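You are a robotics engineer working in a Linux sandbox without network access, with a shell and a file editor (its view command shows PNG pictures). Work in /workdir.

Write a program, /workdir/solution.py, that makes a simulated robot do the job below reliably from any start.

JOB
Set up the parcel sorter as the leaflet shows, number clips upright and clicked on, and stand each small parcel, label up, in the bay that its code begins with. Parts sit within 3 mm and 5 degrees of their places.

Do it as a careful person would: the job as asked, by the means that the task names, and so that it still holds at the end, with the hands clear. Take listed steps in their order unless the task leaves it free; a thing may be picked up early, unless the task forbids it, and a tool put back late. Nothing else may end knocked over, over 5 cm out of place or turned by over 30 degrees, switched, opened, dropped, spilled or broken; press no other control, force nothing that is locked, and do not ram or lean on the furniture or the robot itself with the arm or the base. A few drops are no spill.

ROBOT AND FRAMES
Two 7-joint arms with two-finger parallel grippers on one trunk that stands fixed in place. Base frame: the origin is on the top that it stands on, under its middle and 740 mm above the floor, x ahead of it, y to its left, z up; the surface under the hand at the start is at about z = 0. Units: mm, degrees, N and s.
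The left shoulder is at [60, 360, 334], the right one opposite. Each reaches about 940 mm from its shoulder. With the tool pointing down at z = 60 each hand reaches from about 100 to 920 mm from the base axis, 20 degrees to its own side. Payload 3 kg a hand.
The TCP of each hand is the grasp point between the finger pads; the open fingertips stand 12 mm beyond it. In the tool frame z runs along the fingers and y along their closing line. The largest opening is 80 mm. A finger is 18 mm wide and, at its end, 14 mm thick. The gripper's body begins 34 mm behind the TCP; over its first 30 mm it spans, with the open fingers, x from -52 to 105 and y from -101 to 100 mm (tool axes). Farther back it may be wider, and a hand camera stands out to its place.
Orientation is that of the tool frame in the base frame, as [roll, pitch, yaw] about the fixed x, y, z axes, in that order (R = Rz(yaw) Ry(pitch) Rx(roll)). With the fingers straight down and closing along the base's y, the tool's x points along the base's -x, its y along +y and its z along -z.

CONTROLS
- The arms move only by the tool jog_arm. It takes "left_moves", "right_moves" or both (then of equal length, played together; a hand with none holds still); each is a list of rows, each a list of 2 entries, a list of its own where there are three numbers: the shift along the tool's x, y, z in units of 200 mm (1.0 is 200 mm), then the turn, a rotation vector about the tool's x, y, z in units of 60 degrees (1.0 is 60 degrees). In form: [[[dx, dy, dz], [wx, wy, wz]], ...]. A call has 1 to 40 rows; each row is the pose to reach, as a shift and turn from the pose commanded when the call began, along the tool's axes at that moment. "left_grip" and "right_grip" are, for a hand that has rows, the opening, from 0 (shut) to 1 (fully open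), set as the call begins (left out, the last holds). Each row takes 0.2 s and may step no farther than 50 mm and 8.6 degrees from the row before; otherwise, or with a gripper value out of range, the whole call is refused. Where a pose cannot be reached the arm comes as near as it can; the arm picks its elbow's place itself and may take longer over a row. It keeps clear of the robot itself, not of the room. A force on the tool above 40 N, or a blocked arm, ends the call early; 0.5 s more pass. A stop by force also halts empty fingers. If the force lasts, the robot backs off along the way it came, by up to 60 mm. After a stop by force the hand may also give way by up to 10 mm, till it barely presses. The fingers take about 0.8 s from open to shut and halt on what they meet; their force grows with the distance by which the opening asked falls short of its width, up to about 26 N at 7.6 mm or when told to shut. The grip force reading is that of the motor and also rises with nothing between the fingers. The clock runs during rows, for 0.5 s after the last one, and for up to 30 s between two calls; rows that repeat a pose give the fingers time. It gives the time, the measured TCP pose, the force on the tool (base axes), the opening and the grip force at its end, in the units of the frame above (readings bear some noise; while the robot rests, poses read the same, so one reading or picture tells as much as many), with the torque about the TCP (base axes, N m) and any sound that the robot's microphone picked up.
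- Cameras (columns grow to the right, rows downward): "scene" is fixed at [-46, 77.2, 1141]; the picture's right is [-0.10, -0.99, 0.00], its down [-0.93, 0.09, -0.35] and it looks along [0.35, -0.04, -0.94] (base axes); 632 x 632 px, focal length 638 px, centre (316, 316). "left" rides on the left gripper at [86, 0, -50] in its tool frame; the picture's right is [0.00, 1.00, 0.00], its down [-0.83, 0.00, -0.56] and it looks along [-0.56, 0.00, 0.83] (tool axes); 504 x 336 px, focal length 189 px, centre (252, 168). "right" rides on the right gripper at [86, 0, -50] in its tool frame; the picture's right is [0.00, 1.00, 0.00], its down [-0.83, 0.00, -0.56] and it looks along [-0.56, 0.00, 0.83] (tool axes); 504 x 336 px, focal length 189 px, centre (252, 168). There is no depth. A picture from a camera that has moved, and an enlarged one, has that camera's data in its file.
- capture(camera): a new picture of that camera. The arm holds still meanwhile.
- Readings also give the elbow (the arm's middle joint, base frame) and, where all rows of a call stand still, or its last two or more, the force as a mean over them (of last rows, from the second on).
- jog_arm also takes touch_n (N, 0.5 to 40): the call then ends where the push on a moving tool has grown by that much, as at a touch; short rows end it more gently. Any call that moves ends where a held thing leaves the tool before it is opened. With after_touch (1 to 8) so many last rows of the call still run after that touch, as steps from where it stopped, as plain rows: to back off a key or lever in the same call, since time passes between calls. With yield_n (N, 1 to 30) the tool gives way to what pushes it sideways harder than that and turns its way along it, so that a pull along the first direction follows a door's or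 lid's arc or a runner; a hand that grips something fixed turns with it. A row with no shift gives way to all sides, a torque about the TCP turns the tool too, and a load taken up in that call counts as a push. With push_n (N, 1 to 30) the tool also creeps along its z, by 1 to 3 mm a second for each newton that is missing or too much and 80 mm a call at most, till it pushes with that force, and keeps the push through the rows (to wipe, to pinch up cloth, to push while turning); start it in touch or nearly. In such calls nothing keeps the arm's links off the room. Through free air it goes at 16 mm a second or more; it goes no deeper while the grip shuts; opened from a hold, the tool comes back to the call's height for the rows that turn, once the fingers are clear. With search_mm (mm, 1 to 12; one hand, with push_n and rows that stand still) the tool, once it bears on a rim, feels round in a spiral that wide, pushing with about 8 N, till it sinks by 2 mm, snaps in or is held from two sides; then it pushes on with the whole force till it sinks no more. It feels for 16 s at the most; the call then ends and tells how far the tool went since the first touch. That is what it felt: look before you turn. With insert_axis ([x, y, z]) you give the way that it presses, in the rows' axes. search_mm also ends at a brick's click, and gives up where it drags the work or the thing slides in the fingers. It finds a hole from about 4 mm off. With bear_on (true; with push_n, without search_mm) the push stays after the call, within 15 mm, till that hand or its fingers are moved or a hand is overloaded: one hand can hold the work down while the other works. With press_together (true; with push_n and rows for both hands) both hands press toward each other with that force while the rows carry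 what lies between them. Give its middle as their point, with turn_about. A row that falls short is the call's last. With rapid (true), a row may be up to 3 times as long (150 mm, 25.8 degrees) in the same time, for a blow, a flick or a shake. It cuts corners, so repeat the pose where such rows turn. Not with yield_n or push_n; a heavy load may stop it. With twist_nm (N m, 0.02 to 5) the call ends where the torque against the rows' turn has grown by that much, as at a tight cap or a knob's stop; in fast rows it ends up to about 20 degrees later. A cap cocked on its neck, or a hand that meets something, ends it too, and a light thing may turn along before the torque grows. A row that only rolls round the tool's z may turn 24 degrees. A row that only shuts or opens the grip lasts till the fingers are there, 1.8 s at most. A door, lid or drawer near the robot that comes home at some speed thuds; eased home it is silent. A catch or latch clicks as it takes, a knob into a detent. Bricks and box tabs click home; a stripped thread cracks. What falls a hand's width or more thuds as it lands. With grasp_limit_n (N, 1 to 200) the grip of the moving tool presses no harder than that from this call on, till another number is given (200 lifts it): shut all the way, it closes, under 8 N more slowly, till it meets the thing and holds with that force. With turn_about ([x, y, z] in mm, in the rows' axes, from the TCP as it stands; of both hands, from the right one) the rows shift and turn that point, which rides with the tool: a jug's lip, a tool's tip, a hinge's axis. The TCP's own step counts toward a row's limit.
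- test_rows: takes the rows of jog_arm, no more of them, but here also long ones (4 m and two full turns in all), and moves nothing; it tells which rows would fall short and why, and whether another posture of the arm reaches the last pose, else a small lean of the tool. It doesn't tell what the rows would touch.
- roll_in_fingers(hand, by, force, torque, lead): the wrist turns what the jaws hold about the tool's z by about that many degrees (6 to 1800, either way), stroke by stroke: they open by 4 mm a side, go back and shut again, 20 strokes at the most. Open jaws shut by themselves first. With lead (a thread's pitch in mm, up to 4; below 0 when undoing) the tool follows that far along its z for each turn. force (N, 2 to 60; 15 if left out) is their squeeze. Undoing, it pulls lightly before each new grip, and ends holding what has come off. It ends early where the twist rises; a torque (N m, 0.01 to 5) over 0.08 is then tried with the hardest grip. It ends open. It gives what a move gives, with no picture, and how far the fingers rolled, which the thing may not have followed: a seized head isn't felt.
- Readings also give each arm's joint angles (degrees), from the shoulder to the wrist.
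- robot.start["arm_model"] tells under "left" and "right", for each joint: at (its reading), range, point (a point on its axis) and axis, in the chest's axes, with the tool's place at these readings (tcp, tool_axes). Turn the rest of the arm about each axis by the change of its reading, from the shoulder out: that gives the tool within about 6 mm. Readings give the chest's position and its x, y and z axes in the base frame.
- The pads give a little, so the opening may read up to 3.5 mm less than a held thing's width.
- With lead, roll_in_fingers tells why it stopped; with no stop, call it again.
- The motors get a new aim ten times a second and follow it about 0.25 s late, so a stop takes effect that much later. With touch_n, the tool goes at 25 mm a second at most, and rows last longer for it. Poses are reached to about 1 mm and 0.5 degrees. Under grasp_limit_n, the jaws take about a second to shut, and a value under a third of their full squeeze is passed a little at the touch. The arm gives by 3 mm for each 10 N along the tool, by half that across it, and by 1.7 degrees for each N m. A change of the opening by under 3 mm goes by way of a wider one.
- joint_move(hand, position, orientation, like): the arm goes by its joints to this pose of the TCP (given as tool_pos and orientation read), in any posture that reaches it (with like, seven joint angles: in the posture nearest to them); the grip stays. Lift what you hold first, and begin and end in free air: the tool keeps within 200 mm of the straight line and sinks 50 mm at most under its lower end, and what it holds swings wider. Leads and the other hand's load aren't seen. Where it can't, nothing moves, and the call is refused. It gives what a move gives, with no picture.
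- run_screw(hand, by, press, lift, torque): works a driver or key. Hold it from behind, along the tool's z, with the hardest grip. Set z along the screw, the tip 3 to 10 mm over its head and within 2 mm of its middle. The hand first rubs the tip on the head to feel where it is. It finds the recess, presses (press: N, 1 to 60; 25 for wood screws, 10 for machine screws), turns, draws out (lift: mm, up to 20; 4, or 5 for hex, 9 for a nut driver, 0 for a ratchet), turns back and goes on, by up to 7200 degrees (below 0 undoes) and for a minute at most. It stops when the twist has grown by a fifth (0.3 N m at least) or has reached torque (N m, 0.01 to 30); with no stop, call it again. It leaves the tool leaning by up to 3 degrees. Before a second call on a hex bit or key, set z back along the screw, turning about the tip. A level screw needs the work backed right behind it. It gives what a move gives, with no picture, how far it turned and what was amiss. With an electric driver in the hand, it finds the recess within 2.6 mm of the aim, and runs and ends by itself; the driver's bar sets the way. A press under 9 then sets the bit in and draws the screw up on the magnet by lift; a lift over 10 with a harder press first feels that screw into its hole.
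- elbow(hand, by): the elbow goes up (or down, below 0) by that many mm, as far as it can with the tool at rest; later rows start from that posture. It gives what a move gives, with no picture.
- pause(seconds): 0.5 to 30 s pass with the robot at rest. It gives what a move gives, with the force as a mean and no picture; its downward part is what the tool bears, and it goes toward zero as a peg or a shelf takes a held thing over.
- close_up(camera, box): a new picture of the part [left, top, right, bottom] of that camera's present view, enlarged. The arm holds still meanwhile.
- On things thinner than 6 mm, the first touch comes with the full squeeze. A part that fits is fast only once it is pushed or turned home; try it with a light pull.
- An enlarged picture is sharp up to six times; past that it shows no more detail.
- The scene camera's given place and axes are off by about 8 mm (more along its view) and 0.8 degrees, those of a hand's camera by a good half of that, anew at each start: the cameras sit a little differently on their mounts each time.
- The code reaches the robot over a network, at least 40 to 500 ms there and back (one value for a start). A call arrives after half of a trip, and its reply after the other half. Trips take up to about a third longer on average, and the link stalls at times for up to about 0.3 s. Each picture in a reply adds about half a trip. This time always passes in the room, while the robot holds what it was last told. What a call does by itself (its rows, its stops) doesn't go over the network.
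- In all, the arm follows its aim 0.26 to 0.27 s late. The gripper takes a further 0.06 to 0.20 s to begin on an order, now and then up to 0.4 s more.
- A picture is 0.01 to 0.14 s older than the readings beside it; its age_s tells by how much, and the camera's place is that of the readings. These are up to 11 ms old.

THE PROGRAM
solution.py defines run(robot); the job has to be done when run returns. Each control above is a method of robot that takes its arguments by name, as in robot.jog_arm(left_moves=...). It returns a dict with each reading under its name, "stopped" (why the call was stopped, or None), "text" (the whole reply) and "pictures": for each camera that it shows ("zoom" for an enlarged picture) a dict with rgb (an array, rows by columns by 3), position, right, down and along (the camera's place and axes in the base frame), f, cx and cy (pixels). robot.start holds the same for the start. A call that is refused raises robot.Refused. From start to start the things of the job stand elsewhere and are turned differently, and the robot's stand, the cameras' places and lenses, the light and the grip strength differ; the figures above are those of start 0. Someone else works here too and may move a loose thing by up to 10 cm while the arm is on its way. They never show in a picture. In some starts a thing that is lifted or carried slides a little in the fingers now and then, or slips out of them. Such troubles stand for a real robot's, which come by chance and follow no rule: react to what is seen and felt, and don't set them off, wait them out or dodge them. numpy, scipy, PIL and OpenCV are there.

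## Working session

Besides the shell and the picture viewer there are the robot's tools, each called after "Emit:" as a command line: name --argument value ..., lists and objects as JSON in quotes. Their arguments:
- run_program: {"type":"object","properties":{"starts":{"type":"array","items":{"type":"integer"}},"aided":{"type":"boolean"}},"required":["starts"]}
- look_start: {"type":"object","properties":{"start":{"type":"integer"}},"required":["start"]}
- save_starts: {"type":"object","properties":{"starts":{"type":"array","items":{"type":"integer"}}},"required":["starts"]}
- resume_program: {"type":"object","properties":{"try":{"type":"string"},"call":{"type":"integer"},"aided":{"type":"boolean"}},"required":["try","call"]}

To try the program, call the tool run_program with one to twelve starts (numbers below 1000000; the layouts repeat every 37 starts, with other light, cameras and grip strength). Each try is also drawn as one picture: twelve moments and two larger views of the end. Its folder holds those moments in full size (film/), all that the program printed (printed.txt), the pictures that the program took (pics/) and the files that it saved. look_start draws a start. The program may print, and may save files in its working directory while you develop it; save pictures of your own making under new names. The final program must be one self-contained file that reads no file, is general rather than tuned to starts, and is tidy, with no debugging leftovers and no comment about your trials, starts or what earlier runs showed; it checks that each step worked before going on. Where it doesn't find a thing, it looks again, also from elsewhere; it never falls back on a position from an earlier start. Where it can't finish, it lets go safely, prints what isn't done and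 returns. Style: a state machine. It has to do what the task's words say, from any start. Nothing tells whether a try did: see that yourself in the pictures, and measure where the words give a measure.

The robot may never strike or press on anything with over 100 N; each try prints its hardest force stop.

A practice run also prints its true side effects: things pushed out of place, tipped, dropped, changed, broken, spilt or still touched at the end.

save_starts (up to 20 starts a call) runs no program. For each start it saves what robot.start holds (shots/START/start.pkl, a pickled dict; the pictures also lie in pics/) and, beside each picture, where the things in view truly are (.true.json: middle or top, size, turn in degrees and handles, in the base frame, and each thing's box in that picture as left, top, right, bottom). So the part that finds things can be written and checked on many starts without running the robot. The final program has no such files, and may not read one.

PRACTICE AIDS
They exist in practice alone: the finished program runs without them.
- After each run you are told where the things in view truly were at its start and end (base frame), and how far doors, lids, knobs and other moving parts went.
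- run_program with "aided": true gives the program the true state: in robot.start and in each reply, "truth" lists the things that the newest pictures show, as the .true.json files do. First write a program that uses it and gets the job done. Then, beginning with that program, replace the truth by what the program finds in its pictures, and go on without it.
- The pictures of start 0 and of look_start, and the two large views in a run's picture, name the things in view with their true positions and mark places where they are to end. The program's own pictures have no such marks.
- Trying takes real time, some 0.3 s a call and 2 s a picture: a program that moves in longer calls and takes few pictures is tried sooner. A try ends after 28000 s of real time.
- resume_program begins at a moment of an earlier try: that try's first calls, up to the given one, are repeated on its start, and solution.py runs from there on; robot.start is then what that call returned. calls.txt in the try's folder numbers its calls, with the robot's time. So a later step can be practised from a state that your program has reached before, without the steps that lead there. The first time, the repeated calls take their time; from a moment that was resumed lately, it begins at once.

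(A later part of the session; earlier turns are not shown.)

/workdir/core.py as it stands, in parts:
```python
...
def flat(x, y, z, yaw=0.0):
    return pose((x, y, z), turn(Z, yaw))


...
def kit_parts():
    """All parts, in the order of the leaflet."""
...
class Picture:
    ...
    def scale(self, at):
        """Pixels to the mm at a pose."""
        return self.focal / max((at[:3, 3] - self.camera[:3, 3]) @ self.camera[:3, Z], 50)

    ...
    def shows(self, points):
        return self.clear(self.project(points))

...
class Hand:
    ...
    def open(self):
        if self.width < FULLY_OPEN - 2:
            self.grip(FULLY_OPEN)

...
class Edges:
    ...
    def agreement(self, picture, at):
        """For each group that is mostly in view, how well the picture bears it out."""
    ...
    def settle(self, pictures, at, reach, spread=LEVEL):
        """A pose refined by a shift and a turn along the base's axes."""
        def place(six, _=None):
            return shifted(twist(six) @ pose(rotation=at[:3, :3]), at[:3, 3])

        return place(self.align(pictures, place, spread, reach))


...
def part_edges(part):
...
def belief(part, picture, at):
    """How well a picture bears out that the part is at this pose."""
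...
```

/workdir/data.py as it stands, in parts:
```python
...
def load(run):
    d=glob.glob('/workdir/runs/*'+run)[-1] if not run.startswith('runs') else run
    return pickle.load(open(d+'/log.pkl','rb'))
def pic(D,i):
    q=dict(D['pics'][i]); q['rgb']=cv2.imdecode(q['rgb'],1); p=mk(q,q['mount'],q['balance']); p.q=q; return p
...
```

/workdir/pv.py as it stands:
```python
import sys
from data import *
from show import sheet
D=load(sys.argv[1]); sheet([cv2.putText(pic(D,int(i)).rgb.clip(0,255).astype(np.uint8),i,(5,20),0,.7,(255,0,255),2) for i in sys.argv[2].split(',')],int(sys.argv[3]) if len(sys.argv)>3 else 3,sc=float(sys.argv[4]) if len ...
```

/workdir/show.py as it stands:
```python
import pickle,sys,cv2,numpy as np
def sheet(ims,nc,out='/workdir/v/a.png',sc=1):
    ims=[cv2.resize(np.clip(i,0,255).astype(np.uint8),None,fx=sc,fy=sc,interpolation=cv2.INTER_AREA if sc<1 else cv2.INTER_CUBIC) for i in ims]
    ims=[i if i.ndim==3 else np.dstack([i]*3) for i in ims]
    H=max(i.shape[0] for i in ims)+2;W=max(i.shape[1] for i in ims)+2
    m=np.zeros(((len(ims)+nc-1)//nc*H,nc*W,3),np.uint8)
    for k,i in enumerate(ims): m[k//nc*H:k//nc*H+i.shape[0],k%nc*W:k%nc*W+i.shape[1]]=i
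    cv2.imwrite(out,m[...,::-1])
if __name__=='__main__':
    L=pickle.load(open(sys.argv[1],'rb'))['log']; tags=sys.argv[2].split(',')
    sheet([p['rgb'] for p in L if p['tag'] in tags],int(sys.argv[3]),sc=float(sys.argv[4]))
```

```bash
cd /workdir && sed -n '40,62p;437,480p;505,508p;900,980p' runs/043_start190/trace.txt | cut -c1-200; cat src/f_edges.py
```

```text
  #36 pic12 close_up
  #37 pic13 capture
  #38 pic14 close_up
  #39 pic15 close_up
  #40 pic16 close_up
  #41 pic17 close_up
  #42 pic18 close_up
  #43 pic19 close_up
  #44 pic20 close_up
  #45 pic21 close_up
  #46 t83 joint r [ 301.7 -245.9  430.5] w 79.9 F [-0.1  0.   0.9] M [-1  0  3]    [ 23 -40  -2 138   6 101  21]
  #47 pic22 close_up
  #48 pic23 capture
  #49 pic24 close_up
  #50 pic25 close_up
  #51 pic26 close_up
  #52 pic27 close_up
  #53 pic28 close_up
  #54 t90 joint r [ 330.9 -776.6  431.3] w 79.9 F [0.3 0.2 0.3] M [ 5 -2 -2]    [-20  -4 -29 106 -18  91 -47]
  #55 pic29 capture
  #56 pic30 close_up
survey -> None cpu1.8
    tray P[ 310.9 -345.4   -0. ][ 0.  0. -0.] leaflet P[ 513.5 -360.7   -0. ][ 0.   0.  -5.2] [ 0.5 -1.   5.1 -0.1  0.1 -0.3] [ 1.  -1.6 -9.4 -0.3 -0.  -0. ]
plan clip 5 -> T(clip 5 right grasp P[ 0. -0. 12.][ 180.   -25.  -107.5] cost 13.2 pick 6.4 open 50 put 0.4 open 40 goal P[480. 120.  10.][  0.   0. -45.]) cpu1.9
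  #366 t589 joint r [ 213.5 -626.2  491.7] w 80.2 F [0.5 0.2 0.6] M [-1  1 -2]    [-60 -45   0 135   0  90   0]
  #367 t592 joint l [559.7 306.7 347.6] w 79.5 F [-0.5  0.2 -0.4] M [ 0  2 -1]    [  5  -8   1 126  -2  63 -52]
  #368 t595 joint l [213.  626.  491.4] w 79.5 F [-1.  -1.   0.4] M [-2 -1 -3]    [-60 -45   0 135   0  90   0]
  #369 t598 joint r [ 426.1 -366.4  106.1] w 80.2 F [ 0.1 -0.6  0.1] M [1 3 1]    [  2   8  -3 145   0  52  -1]
  #370 pic58 close_up
confirm right clip 5 -> True cpu0.0
  #371 t600 jog_a r [ 426.1 -365.2  106.1] w 50.0 F [-0.4 -0.4  0.3] M [-1  5 -1] {'right_grip': 0.6224999999999999}   
  #372 t604 jog_a r [ 425.6 -366.    25.4] w 50.0 F [0.3 0.2 0.7] M [ 0 -1  2] {'touch_n': 5}   
  #373 t605 jog_a r [ 425.6 -365.9   21.5] w 50.0 F [ 0.8 -0.4 -0.4] M [-1  4  0] {'touch_n': 5}   
  #374 t607 jog_a r [ 425.5 -365.9   21.5] w 30.8 F [-0.6 -0.1  0.2] M [-1 -2  4] {'right_grip': 0.0}   
  #375 pic59 close_up
held_pose right P[-5.3 -0.  10.2][-156.2    7.3 -106. ] -> P[-5.2 -0.4 10.1][-155.6    8.  -104.2] cpu0.0
  #376 t610 jog_a r [ 424.8 -364.3  106.7] w 30.8 F [ 0.6 -0.3 -0.4] M [-1  0 -3]    
take T(clip 5 right grasp P[ 0. -0. 12.][ 180.   -25.  -107.5] cost 13.2 pick 6.4 open 50 put 0.4 open 40 goal P[480. 120.  10.][  0.   0. -45.]) -> None cpu0.1
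  #377 t611 joint r [ 424.3 -364.5  196.5] w 30.8 F [-0.1  0.3  0.1] M [-1 -1  1]    [-13  -5  13 143   0  66  -3]
  #378 t614 joint r [479.9 119.9 196.6] w 30.8 F [-0.4 -0.9 -0.1] M [-1  2 -1]    [44 39  3 79  6 86 17]
  #379 t615 joint r [480.1 120.1 105.6] w 30.8 F [ 0.1 -0.2 -0.3] M [ 3  4 -1]    [46 46  0 81  8 77 16]
  #380 pic60 close_up
held_pose right P[-5.2 -0.4 10.1][-155.6    8.  -104.2] -> P[-4.7 -0.4  9.6][-155.     8.5 -103. ] cpu0.0
  #381 t617 jog_a r [479.3 118.9 105.4] w 30.8 F [-1.1  0.4  0.3] M [-2  0  1]    
  #382 t621 jog_a r [479.9 119.1  25.6] w 30.8 F [0.1 0.1 0. ] M [-1  3  1] {'touch_n': 3}   
  #383 t622 jog_a r [478.6 119.5  24.5] w 30.8 F [-0.4 -0.3 -0.1] M [-4  2 -1]    
  #384 t624 jog_a r [478.8 119.3  21.5] w 30.8 F [-0.5  0.   0. ] M [ 1  3 -1]    
  #385 t625 jog_a r [479.6 119.1  21.5] w 30.8 F [-1.4 -0.8  3.4] M [-8  2  1]    
  #386 t626 jog_a r [479.7 119.1  21.5] w 30.8 F [-1.4 -0.4  4. ] M [-5  3 -4]    
  #387 t628 jog_a r [479.6 118.8  18.9] w 39.6 F [ 0.1 -0.1 -0.5] M [ 0 -1 -5] {'right_grip': 0.49749999999999994}   
  #388 t629 jog_a r [478.7 119.5  22.8] w 39.6 F [-0.8  0.5 -0.1] M [-1  0  1]    
  #389 t631 jog_a r [478.3 117.7 103.8] w 39.6 F [0.2 0.3 0.4] M [ 3 -3  0]    
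  #390 t632 jog_a r [478.4 117.8 103.7] w 79.4 F [0.1 0.2 0.3] M [-1  0  0] {'right_grip': 1.0}   
put  P[480. 120.  10.][  0.   0. -45.] False -> None cpu0.1
  #391 pic61 close_up
confirm right clip 5 -> True cpu0.0
plan clip 5 -> T(clip 5 left grasp P[0.  0.  8.5][180.  15.  90.] cost 4.3 pick 2.5 open 46 put 1.4 open 36 goal P[ 233.7 -317.4   52. ][ -0.   0. -90.]) cpu0.2
  #392 t634 joint r [478.7 117.4 194. ] w 79.4 F [ 1.  -0.2  0.8] M [-1  2 -2]    [45 38  1 81  7 84 17]
  #393 t638 joint r [ 558.3 -405.4  417.4] w 79.4 F [-0.4 -0.5  0.2] M [-1  0  0]    [ -1  -3  -5 108   4  87   9]
  #394 t641 joint r [ 214.3 -625.5  491. ] w 79.4 F [ 0.1  0.1 -0.2] M [5 2 1]    [-60 -45   0 135   0  90   0]
  #395 t644 joint l [439.2 458.1 503.8] w 79.5 F [ 0.  -0.1  0.1] M [3 2 1]    [-16 -28  -2 121   6  90 -56]
  #396 t646 joint l [480.1 119.1 490.7] w 79.5 F [-0.1 -0.4 -0.9] M [ 2  8 -2]    [  25  -10   -1  107   14   90 -113]
  #397 t649 joint l [480.1 119.8 102.3] w 79.5 F [-0.5 -0.2  0.2] M [-1 -1 -3]    [  24   16    3  136   24   36 -130]
  #398 pic62 close_up
confirm left clip 5 -> True cpu0.0
  #399 t651 jog_a l [480.8 119.1 102.4] w 45.7 F [-0.6 -0.3 -0.4] M [0 1 1] {'left_grip': 0.575}   
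  #400 t656 jog_a l [480.2 119.3  21.7] w 45.7 F [-0.9  0.   0.7] M [3 2 1] {'touch_n': 5}   
  #422 t687 jog_a l [ 234.4 -317.   102.9] w 79.5 F [ 0.2 -0.2 -0.1] M [-1 -3 -2] {'left_grip': 1.0}   
put  P[ 233.7 -317.4   52. ][ -0.   0. -90.] True -> None cpu0.1
  #423 pic65 close_up
confirm left clip 5 -> True cpu0.0
  #740 t1291 jog_a l [520.1 -19.6  63.5] w 50.5 F [ 0.5  0.1 -1.3] M [-1 -2  1]    
  #741 t1293 jog_a l [520.1 -20.8  60.6] w 50.5 F [-0.1  0.3 -1.2] M [ 3 -1  0]    
  #742 t1294 jog_a l [520.4 -20.5  59.3] w 50.5 F [ 0.7 -0.7  3. ] M [0 1 0]    
  #743 t1295 jog_a l [520.4 -20.4  59.3] w 50.5 F [-0.4  0.3  3.8] M [ 2  2 -1]    
  #744 t1297 jog_a l [520.3 -20.4  58.4] w 59.4 F [ 0.1 -0.1  0.4] M [-2  0 -1] {'left_grip': 0.7375}   
  #745 t1298 jog_a l [521.  -19.5  62.1] w 59.4 F [-0.6  0.2 -0.8] M [-1 -1 -1]    
  #746 t1300 jog_a l [521.7 -19.3 155. ] w 59.4 F [0.5 1.3 0.1] M [-1  3 -2]    
  #747 t1301 jog_a l [521.8 -19.3 154.9] w 79.5 F [ 0.2 -0.2  0.9] M [-3  2 -5] {'left_grip': 1.0}   
put  P[520. -20.  29.][  0.   0. -45.] False -> None cpu0.1
  #748 pic111 close_up
confirm left parcel 5 -> True cpu0.0
plan parcel 5 -> T(parcel 5 left grasp P[-6.  0. 29.][180.   0. 180.] cost 10.2 pick 0.9 open 69 put 8.9 open 56 goal P[ 274.4 -345.4   34.8][ -0.   0. -90.]) cpu2.3
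  #749 t1305 joint l [515.9 -15.5 156.3] w 79.5 F [1.1 0.4 0.2] M [ 1  2 -2]    [ 42  21  -3 118   1  41  -6]
  #750 pic112 close_up
confirm left parcel 5 -> True cpu0.0
  #751 t1307 jog_a l [516.7 -16.2 156.2] w 69.5 F [-0.2  0.5  0.8] M [-1 -3 -2] {'left_grip': 0.8625}   
  #752 t1312 jog_a l [515.7 -15.5  61.6] w 69.5 F [ 0.3  0.3 -0.1] M [ 3  3 -3] {'touch_n': 5}   
  #753 t1313 jog_a l [515.8 -15.7  58.5] w 69.5 F [ 0.1  0.2 -0.3] M [-3  3  2] {'touch_n': 5}   
  #754 t1315 jog_a l [515.8 -15.8  58.6] w 50.3 F [-0.2  0.5 -0.6] M [ 1 -5  3] {'left_grip': 0.0}   
  #755 pic113 close_up
held_pose left P[-6.2  0.  29.6][180.  -0. 180.] -> P[-5.9  0.7 29.1][-179.8    0.6  179.7] cpu0.0
  #756 t1318 jog_a l [516.5 -15.2 156.5] w 50.3 F [ 0.1 -0.2 -1.4] M [-2  0  1]    
take T(parcel 5 left grasp P[-6.  0. 29.][180.   0. 180.] cost 10.2 pick 0.9 open 69 put 8.9 open 56 goal P[ 274.4 -345.4   34.8][ -0.   0. -90.]) -> None cpu0.1
  #757 t1320 joint l [516.2 -15.  201.5] w 50.3 F [-0.6  0.3 -0.9] M [-1  2  0]    [ 37  16   2 118  -1  46  -5]
  #758 t1322 joint l [ 274.7 -339.4  201. ] w 50.3 F [ 0.7  0.4 -0.8] M [ 0 -2  0]    [ 48  46  36  77 -28  65  -3]
  #759 t1323 joint l [ 274.2 -339.8  156.3] w 50.3 F [-0.2  0.5 -0.7] M [ 4 -2  1]    [ 46  51  38  78 -33  62  -1]
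  #760 pic114 close_up
held_pose left P[-5.9  0.7 29.1][-179.8    0.6  179.7] -> P[-5.   1.2 29.1][-180.     0.3  179.8] cpu0.0
  #761 t1324 jog_a l [ 275.2 -338.6  156.7] w 50.3 F [ 1.   0.6 -1.3] M [1 1 0]    
  #762 t1329 jog_a l [ 274.7 -339.7   69.3] w 50.3 F [-0.1 -0.2 -1.5] M [-1  2  0] {'touch_n': 3}   
  #763 t1330 jog_a l [ 271.6 -339.7   68.8] w 50.3 F [-0.1 -0.3 -0.7] M [5 0 0]    
  #764 t1331 jog_a l [ 271.7 -339.3   67.2] w 50.3 F [-1.2 -2.9  0.2] M [3 3 4]    
  #765 t1333 jog_a l [ 271.4 -340.2   64.4] w 50.3 F [-0.1 -0.2  0.5] M [-2 -4  3]    
  #766 t1334 jog_a l [ 271.5 -339.5   64.8] w 50.3 F [ 0.4 -1.4  4.2] M [ 5 -4  6]    
  #767 t1335 jog_a l [ 271.6 -339.5   64.8] w 50.3 F [-0.9  0.4  3.6] M [ 1 -4  2]    
  #768 t1337 jog_a l [ 271.6 -339.5   64.7] w 54.4 F [ 0.8 -0.1 -0.6] M [0 1 2] {'left_grip': 0.67875}   
  #769 t1338 jog_a l [ 275.3 -339.5   63.4] w 54.8 F [-2.4 -2.5  0.2] M [-4  2 12]    
  #770 t1339 jog_a l [ 274.6 -339.5   63.4] w 54.3 F [ 1.5 -1.7 -0.1] M [-6  1  5]    
  #771 t1340 jog_a l [ 273.7 -339.1   67.6] w 54.5 F [ 0.8  0.1 -0.3] M [ 0  3 -1]   pop 
  #772 t1343 jog_a l [ 275.1 -337.7  156.8] w 54.5 F [-0.5  0.4 -0.7] M [-4  0  0]    
  #773 t1344 jog_a l [ 274.9 -337.9  156.7] w 79.5 F [ 0.5 -0.4 -1.2] M [ 1 -1 -2] {'left_grip': 1.0}   
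put  P[ 274.4 -345.4   34.8][ -0.   0. -90.] True -> None cpu0.1
  #774 pic115 close_up
confirm left parcel 5 -> True cpu0.0
PRINT Setback: clip 5 may have come loose.
plan clip 5 -> T(clip 5 left grasp P[ 0.  0. 12.][180. -25. -90.] cost 14.0 pick 8.6 open 40 put 5.3 open 36 goal P[ 233.7 -317.4   52. ][ -0.   0. -90.]) cpu7.4
  #775 t1354 joint l [ 233.6 -317.3  109.1] w 79.5 F [-1.3  0.5  0.3] M [-2  1 -1]    [64 47  8 81 20 62 59]
  #776 pic116 close_up
confirm left clip 5 -> True cpu0.0
  #777 t1357 jog_a l [ 235.4 -317.3  108.7] w 39.8 F [-0.3 -0.1  0.1] M [-2  1 -1] {'left_grip': 0.5}   
  #778 t1359 jog_a l [ 234.6 -316.8   66.9] w 39.8 F [-0.7  0.1  0.9] M [ 6 -4  6] {'touch_n': 5}   
  #779 t1360 jog_a l [ 234.9 -316.8   64.1] w 39.6 F [-1.3 -0.2  1.2] M [ 2 -1  2] {'touch_n': 5}   
  #780 t1362 jog_a l [ 234.9 -316.8   64. ] w 27.5 F [ 0.  -0.1 -0.7] M [1 1 0] {'left_grip': 0.0}   
  #781 pic117 close_up
held_pose left P[-5.   0.  10.9][-155.1    0.   -90. ] -> P[-3.7  0.1 10.4][-154.4    0.2  -89.7] cpu0.0
  #782 t1364 jog_a l [ 234.7 -317.2  107.2] w 27.5 F [-0.4 -0.2 -0.9] M [ 0 -1  0]    
take T(clip 5 left grasp P[ 0.  0. 12.][180. -25. -90.] cost 14.0 pick 8.6 open 40 put 5.3 open 36 goal P[ 233.7 -317.4   52. ][ -0.   0. -90.]) -> None cpu0.1
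  #783 t1365 joint l [ 233.9 -317.2  109.6] w 27.5 F [-1.1 -0.9  0.2] M [-1 -1  3]    [64 48  8 81 20 62 59]
  #784 pic118 close_up
held_pose left P[-3.7  0.1 10.4][-154.4    0.2  -89.7] -> P[-3.7  0.1 10.4][-154.4    0.2  -89.7] cpu0.0
  #785 t1366 jog_a l [ 233.8 -317.2  109.5] w 27.5 F [0.8 0.3 0.8] M [-1 -2 -3]    
  #786 t1368 jog_a l [ 234.  -317.3   79.1] w 27.5 F [-0.2 -0.2  0.3] M [-3  1  1] {'touch_n': 3}   
  #787 t1370 jog_a l [ 233.3 -317.9   76.6] w 27.5 F [ 0.2 -0.1 -0.3] M [-3  2  1]    
  #788 t1371 jog_a l [ 233.4 -318.4   74. ] w 27.5 F [-0.1 -0.6  0. ] M [-2  0  1]    
  #789 t1373 jog_a l [ 234.5 -317.7   71.6] w 27.5 F [0.1 0.  0.4] M [0 6 0]    
  #790 t1374 jog_a l [ 234.7 -317.5   68.1] w 27.5 F [0.2 3.2 0.6] M [ 5 -1  0] {'touch_n': 20}   
  #791 t1375 jog_a l [ 234.7 -317.4   65.7] w 27.5 F [0.9 2.8 1.6] M [ 5 -1 -2] {'touch_n': 20}   
  #792 t1377 jog_a l [ 235.1 -317.    62.7] w 27.5 F [2.4 1.8 2.6] M [13 -4  4] {'touch_n': 20}  snap 
  #793 t1378 jog_a l [ 235.1 -317.    62.7] w 27.5 F [2.2 2.8 2.1] M [ 2 -1 -4]    
  #794 t1380 jog_a l [ 235.1 -317.    62.6] w 36.4 F [-0.3 -0.2 -0.1] M [ 0  0 -2] {'left_grip': 0.45}   
  #795 t1381 jog_a l [ 233.4 -317.    65. ] w 36.4 F [0.8 0.1 0.5] M [ 0  0 -2]    
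  #796 t1382 jog_a l [ 232.9 -317.1  106.2] w 36.4 F [ 0.5  0.5 -1.3] M [ 3  0 -1]    
  #797 t1384 jog_a l [ 232.9 -317.2  106.5] w 79.8 F [ 0.3 -0.1  0.1] M [-1  1 -3] {'left_grip': 1.0}   
put  P[ 233.7 -317.4   52. ][ -0.   0. -90.] True -> None cpu0.1
  #798 pic119 close_up
confirm left clip 5 -> True cpu0.0
plan parcel 6 -> T(parcel 6 right grasp P[ 0.  0. 28.][180.   0.   0.] cost 10.2 pick 2.0 open 68 put 0.1 open 58 goal P[520. -20.  38.][  0.   0. -45.]) cpu4.7
  #799 t1392 joint l [533.5 -77.2 263.2] w 79.8 F [-0.8  0.9  0.1] M [-1 -1 -1]    [33 24  6 95 15 69 44]
  #800 t1394 joint l [601.9 269.7 386.2] w 79.8 F [ 0.2  0.1 -0.1] M [ 3  1 -2]    [  5   1   1 108  10  76  30]
  #801 t1398 joint l [213.9 625.5 491.5] w 79.8 F [ 0.4 -0.4  1.1] M [ 3 -2 -2]    [-60 -45   0 135   0  90   0]
  #802 t1400 joint r [ 385.7 -713.1  417.9] w 79.9 F [ 0.7  0.3 -0.2] M [-2  5  0]    [-48 -31   0 150   0  22 -30]
# ---------------------------------------------------------------------------- matching outlines to pictures

# Turns red, green and blue into brightness and two (magnified) measures of colour.
OPPONENT = np.array([[1, 1, 1], [4.2, -4.2, 0], [2.4, 2.4, -4.8]], np.float32).T
# How far a pose may be off in its shifts and turns, if it is known to be level and if not.
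LEVEL, ANYHOW = (20, 20, 0.01, 0.01, 0.01, 20), (20,) * 6


def contrast(inside, outside):
    """How two colours differ, whatever the exposure."""
    inside, outside = np.asarray(inside, np.float32), np.asarray(outside, np.float32)
    return (inside - outside) @ OPPONENT / ((inside + outside).sum(-1, keepdims=True) + 20)


def likeness(seen, expected):
    """1 where a contrast is as expected, 0 where there is none and -1 where it is reversed."""
    size = norm(expected, axis=-1)
    return (seen * expected).sum(-1) / (size * np.maximum(norm(seen, axis=-1), size / 2))


class Edges:
    """Samples of a thing's outlines, in named groups. Seen from outside, the inside is on an edge's left."""

    def __init__(self, play=0.6):
        self.play = play  # how far the real outlines may stray from these
        self.rows, self.groups = np.zeros((0, 5, 3)), np.zeros(0, "U16")

    def line(self, group, a, b, normal, change, step, beyond=(0, 0, 0)):
        length = norm(b - a)
        count = max(1, round(length / step))
        rows = [(a + (b - a) * (k + 0.5) / count, (b - a) / length, normal, beyond, change) for k in range(count)]
        self.rows, self.groups = np.concatenate([self.rows, rows]), np.r_[self.groups, [group] * count]

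    def outline(self, group, frame, polygon, change, step):
        """A closed outline in the frame's xy plane."""
        points = apply(frame, np.c_[polygon, np.zeros(len(polygon))])
        for a, b in zip(points, np.roll(points, -1, 0)):
            self.line(group, a, b, frame[:3, Z], change, step)

    def digit(self, group, frame, number, height, change):
        for polygon in DIGITS[number]:
            self.outline(group, frame, np.reshape(polygon, (-1, 2)) * height / 200, change, height / 5)

    def silhouette(self, group, size, rounding, change, step):
        """The rounded edges of a box; each counts only where its other face is turned away."""
        for normal, beyond in itertools.product(np.r_[np.eye(3), -np.eye(3)], repeat=2):
            along = np.cross(normal, beyond)
            if along.any():
                a, b = ((normal + beyond + end * along) * (size / 2 - rounding) for end in (-1, 1))
                self.line(group, a, b, normal, change, step, beyond * rounding)

    def only(self, *groups, every=1):
        part, keep = Edges(self.play), np.isin(self.groups, groups)
        part.rows, part.groups = self.rows[keep][::every], self.groups[keep][::every]
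        return part

    def facing(self, picture, at):
        """For the samples that face the camera: their indices, points and inward directions in the picture."""
        points, along, normal, beyond, _ = self.rows.transpose(1, 0, 2)
        sight = apply(inverse(at), picture.camera[:3, 3]) - points
        sight /= norm(sight, axis=1, keepdims=True)
        least = np.where(beyond.any(1), 0, 0.2)
        index = np.flatnonzero(((sight * normal).sum(1) > least) & ((sight * beyond).sum(1) <= 0))
        outward = np.cross(along, sight)
        points = points + outward * (norm(beyond, axis=1) / (norm(outward, axis=1) + 1e-9))[:, None]
        pixels = picture.project(apply(at, points[index]))
        tangent = picture.project(apply(at, points[index] + 0.1 * along[index])) - pixels
        return index, points[index], tangent[:, ::-1] * (1, -1) / (norm(tangent, axis=1, keepdims=True) + 1e-9)

    def profiles(self, picture, at, reach, gap):
        """The contrast across each visible sample, at whole pixels up to reach on either side of it."""
        samples = self.facing(picture, at)
        index, points, inward = (column[picture.shows(apply(at, samples[1]))] for column in samples)
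        steps = np.arange(-reach - gap, reach + gap + 1)
        colours = picture.colours(picture.project(apply(at, points))[:, None] + inward[:, None] * steps[:, None])
        return index, points, inward, contrast(colours[:, 2 * gap:], colours[:, :-2 * gap])

    def agreement(self, picture, at):
        """For each group that is mostly in view, how well the picture bears it out."""
        play, fine, gap = (int(np.clip(round(mm * picture.scale(at)), 1, 8)) for mm in (self.play, 0.5, 0.8))
        index, _, _, seen = self.profiles(picture, at, play, gap)
        scores = likeness(seen, self.rows[index, 4:])
        groups, facing = self.groups[index], self.groups[self.facing(picture, at)[0]]
        scores = np.where(groups == "digit", scores[:, play - fine:play + fine + 1].max(1), scores.max(1))
        return {group: scores[groups == group].mean() for group in np.unique(groups)
                if (groups == group).sum() > 0.3 * (facing == group).sum()}

    def match(self, picture, at, shifts, gap):
        """How well a picture bears out a pose at each of these shifts; gap is the slack in mm."""
        index, points, inward = self.facing(picture, at)
        if not len(index):
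            return np.zeros(len(shifts))
        pixels = picture.project(apply(at, points) + shifts[:, None])
        across = inward * gap * picture.scale(at)
        seen = contrast(picture.colours(pixels + across), picture.colours(pixels - across))
        return (likeness(seen, self.rows[index, 4].astype(np.float32)) * picture.clear(pixels)).mean(1)

    def scan(self, pictures, poses, shifts, gap, keep=3):
        """The poses that match best when each is tried at each shift."""
        found = []
        for at in poses:
            scores = sum(self.match(picture, at, shifts, gap) for picture in pictures)
            found.append((scores.max(), shifted(at, shifts[scores.argmax()])))
        chosen = []
        for _, at in sorted(found, key=lambda entry: -entry[0]):
            if len(chosen) < keep and all(max(difference(at, other)) > 20 for other in chosen):
                chosen.append(at)
        return chosen

    def align(self, pictures, place, spread, reach):
        """The numbers for which place(numbers, picture) lays the outlines on the pictures' edges.

        They are expected within spread of zero; edges are sought up to reach (mm) away.
        """
        spread = np.asarray(spread, float)
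        numbers = np.zeros(len(spread))
        for share in (1, 0.7, 0.45, 0.3, 0.15, 0.1):
            slopes, misses, weights, plays = [], [], [], []
            for picture in pictures:
                at = place(numbers, picture)
                span = max(2, int(np.ceil(reach * share * picture.scale(at))))
                index, points, inward, seen = self.profiles(picture, at, span + 1, 1 + (picture.scale(at) > 1.5))
                expected = self.rows[index, 4:]
                response = (seen * expected).sum(-1) / (expected ** 2).sum(-1)
                steps = np.arange(-span, span + 1)
                best = 1 + (response[:, 1:-1] * (1 - 0.5 * (steps / span) ** 2)).argmax(1)
                before, peak, after = (response[np.arange(len(best)), best + k] for k in (-1, 0, 1))
                vertex = (after - before) / np.maximum(2 * (2 * peak - before - after), 1e-6)
                misses.append(best - span - 1 + np.clip(vertex, -1, 1))
                weights.append(np.clip(peak * 4, 0, 1) ** 2)
                plays.append(np.full(len(index), max(0.6, span / 4)))
                nudged = np.array([place(numbers + step, picture) for step in np.eye(len(spread)) * 0.01])
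                moves = picture.project(apply(nudged, points)) - picture.project(apply(at, points))
                slopes.append((moves * inward).sum(-1).T / 0.01)
            slopes, misses, weights, plays = map(np.concatenate, (slopes, misses, weights, plays))
            step = np.zeros(len(spread))
            for slack in (4, 2, 1, 1):
                trust = weights / ((slack * plays) ** 2 + (misses - slopes @ step) ** 2)
                step = np.linalg.solve(slopes.T * trust @ slopes + np.diag(spread ** -2.0),
                                       slopes.T * trust @ misses - numbers / spread ** 2)
            numbers += step
        return numbers

    def settle(self, pictures, at, reach, spread=LEVEL):
        """A pose refined by a shift and a turn along the base's axes."""
        def place(six, _=None):
            return shifted(twist(six) @ pose(rotation=at[:3, :3]), at[:3, 3])

        return place(self.align(pictures, place, spread, reach))
```

```bash
cd /workdir && ls -la runs/*/log.pkl | awk '{print $9,int($5/1e6)}' | tail -40 | tr '\n' ' '; python pv.py 043_start190 58,61,62,65,116,119 3 0.8
```

```text
runs/016_start130/log.pkl 6 runs/016_start131/log.pkl 6 runs/016_start132/log.pkl 6 runs/016_start133/log.pkl 7 runs/016_start134/log.pkl 6 runs/016_start135/log.pkl 6 runs/016_start136/log.pkl 5 runs/017_start134/log.pkl 8 runs/018_start134/log.pkl 5 runs/020_start134/log.pkl 0 runs/021_start111/log.pkl 34 runs/021_start113/log.pkl 31 runs/021_start127/log.pkl 30 runs/024_start141/log.pkl 33 runs/024_start142/log.pkl 28 runs/024_start146/log.pkl 38 runs/031_start148/log.pkl 33 runs/031_start149/log.pkl 30 runs/031_start150/log.pkl 31 runs/031_start151/log.pkl 28 runs/031_start152/log.pkl 30 runs/031_start154/log.pkl 32 runs/031_start155/log.pkl 28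 runs/031_start156/log.pkl 33 runs/031_start158/log.pkl 27 runs/031_start160/log.pkl 32 runs/041_start156/log.pkl 24 runs/041_start159/log.pkl 26 runs/041_start160/log.pkl 21 runs/041_start161/log.pkl 29 runs/041_start162/log.pkl 27 runs/041_start163/log.pkl 22 runs/041_start164/log.pkl 26 runs/042_start167/log.pkl 38 runs/043_start190/log.pkl 31 runs/043_start194/log.pkl 25 runs/043_start205/log.pkl 26 runs/043_start207/log.pkl 29 runs/043_start208/log.pkl 23 runs/043_start210/log.pkl 21 
```

View /workdir/v/a.png

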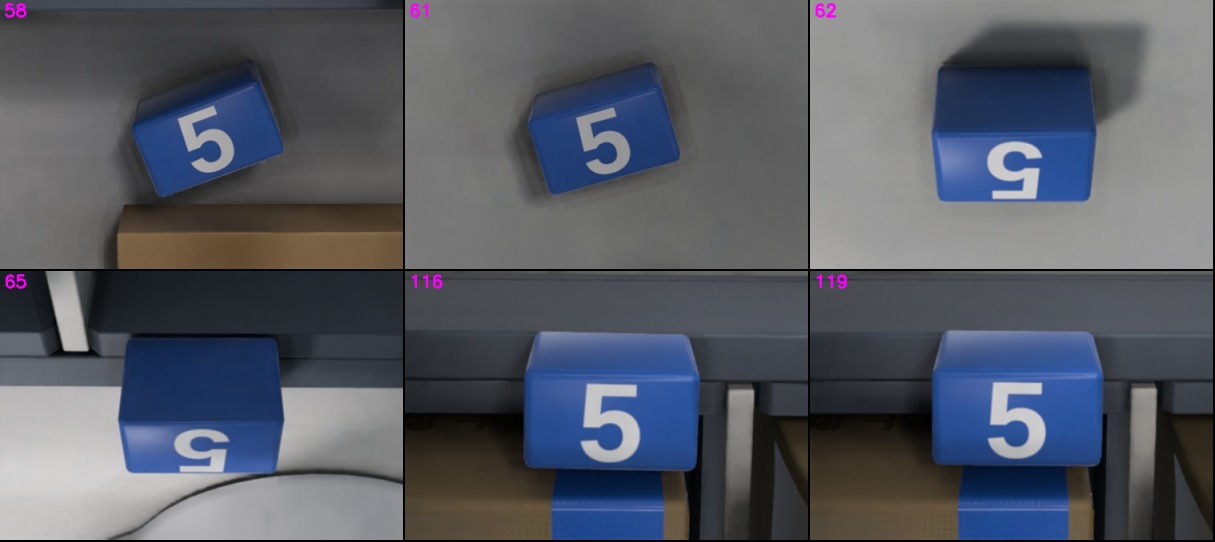

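```bash
cd /workdir && cat > flip.py <<'E'
from data import *
import re,collections
parts={str(p):p for p in kit_parts()}; R=collections.defaultdict(list)
for d in sorted(glob.glob('runs/041*/log.pkl')+glob.glob('runs/031*/log.pkl')+glob.glob('runs/02[14]*/log.pkl')):
    D=pickle.load(open(d,'rb')); T=open(d.replace('log.pkl','trace.txt')).read()
    for i,n,c,yaw in re.findall(r'pic(\d+) close_up\nconfirm \w+ (clip \d) -> \w+.*\n    truth number clip (\[.*?\]) (\S+)',T):
        P=pic(D,int(i)); p=parts[n]; at=flat(*eval(c),float(yaw)); E=part_edges(p)
        a=E.settle([P],at,5); b=E.settle([P],at@flat(0,0,0,180),5)
        R[n,P.scale(at)>4].append((E.agreement(P,a).get('digit',np.nan),E.agreement(P,b).get('digit',np.nan),belief(p,P,a),belief(p,P,b),d[5:17],i))
for k in sorted(R):
    v=np.array([r[:4] for r in R[k]]); m=v[:,0]-v[:,1]; j=np.nanargmin(m)
    print(k,len(v),'right',np.nanpercentile(v[:,0],[0,10,50]),'wrong',np.nanpercentile(v[:,1],[50,100]),'margin',np.nanpercentile(m,[0,10,50]),'belief margin',np.nanmin(v[:,2]-v[:,3]).round(2),R[k][j][4:])
D=load('043_start190'); p=parts['clip 5']; E=part_edges(p)
for i in range(5,31):
    P=pic(D,i); at=flat(427,-366,10,111)
    if P.shows(at[:3,3]) and P.scale(at)>1:
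        a=E.settle([P],at,2); b=E.settle([P],at@flat(0,0,0,180),2); print(i,P.scale(at),E.agreement(P,a),E.agreement(P,b),a[:3,3],b[:3,3])
E
python flip.py
```

```text
('clip 1', np.False_) 45 right [0.35 0.99 0.99] wrong [0.55 0.59] margin [0.13 0.4  0.43] belief margin 0.0 ('031_start154', '47')
('clip 1', np.True_) 47 right [0.98 1.   1.  ] wrong [0.56 0.65] margin [0.35 0.4  0.44] belief margin 0.14 ('031_start148', '41')
('clip 2', np.False_) 48 right [0.96 0.97 0.99] wrong [0.66 0.86] margin [0.13 0.3  0.33] belief margin 0.08 ('031_start154', '44')
('clip 2', np.True_) 42 right [0.98 0.99 1.  ] wrong [0.79 0.91] margin [0.07 0.16 0.21] belief margin 0.02 ('031_start155', '47')
('clip 3', np.False_) 46 right [0.98 0.98 0.99] wrong [0.78 0.8 ] margin [0.2  0.2  0.21] belief margin 0.05 ('041_start161', '126')
('clip 3', np.True_) 43 right [0.92 0.99 1.  ] wrong [0.8  0.83] margin [0.09 0.19 0.2 ] belief margin 0.05 ('031_start160', '55')
('clip 4', np.False_) 63 right [0.94 0.95 0.97] wrong [0.22 0.41] margin [0.57 0.68 0.75] belief margin 0.0 ('024_start146', '115')
('clip 4', np.True_) 65 right [0.97 0.98 0.99] wrong [0.22 0.46] margin [0.51 0.68 0.78] belief margin 0.27 ('041_start156', '58')
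('clip 5', np.False_) 65 right [0.98 0.99 1.  ] wrong [0.7  0.77] margin [0.22 0.25 0.29] belief margin 0.06 ('031_start160', '38')
('clip 5', np.True_) 55 right [0.98 0.99 1.  ] wrong [0.71 0.82] margin [0.17 0.25 0.29] belief margin 0.0 ('031_start150', '72')
('clip 6', np.False_) 11 right [0.28 0.28 0.3 ] wrong [0.3  0.65] margin [-0.02 -0.01  0.02] belief margin -0.0 ('031_start151', '69')
('clip 6', np.True_) 20 right [0.26 0.26 0.26] wrong [0.28 0.28] margin [-0.02 -0.02 -0.02] belief margin 0.0 ('031_start151', '79')
7 1.3866243770707125 {np.str_('digit'): np.float64(0.7414482053458498), np.str_('shape'): np.float64(0.32655046851027464)} {np.str_('digit'): np.float64(0.45611480855722025), np.str_('shape'): np.float64(0.3390710460671861)} [ 429.   -370.06   10.  ] [ 429.15 -369.92   10.  ]
9 1.4659941115887247 {np.str_('shape'): np.float64(0.5055478071588937)} {np.str_('shape'): np.float64(0.5053280770161889)} [ 429.44 -363.99   10.  ] [ 429.45 -364.05   10.  ]
10 1.2535264443091798 {np.str_('digit'): np.float64(0.8676825397820166), np.str_('shape'): np.float64(0.713379969385903)} {np.str_('digit'): np.float64(0.5679710973847875), np.str_('shape'): np.float64(0.7097867411038241)} [ 429.07 -367.43   10.  ] [ 429.02 -367.45   10.  ]
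19 2.0488004357641394 {np.str_('digit'): np.float64(0.9825475632066213), np.str_('shape'): np.float64(0.8105665308166841)} {np.str_('digit'): np.float64(0.8805248504243451), np.str_('shape'): np.float64(0.8787542980188546)} [ 426.72 -366.26   10.  ] [ 426.26 -366.34   10.  ]
22 1.1586626294796551 {np.str_('digit'): np.float64(0.8751777140858656), np.str_('shape'): np.float64(0.7679399028441675)} {np.str_('digit'): np.float64(0.7092737624138242), np.str_('shape'): np.float64(0.755915845261815)} [ 427.05 -366.17   10.  ] [ 426.83 -366.1    10.  ]
```

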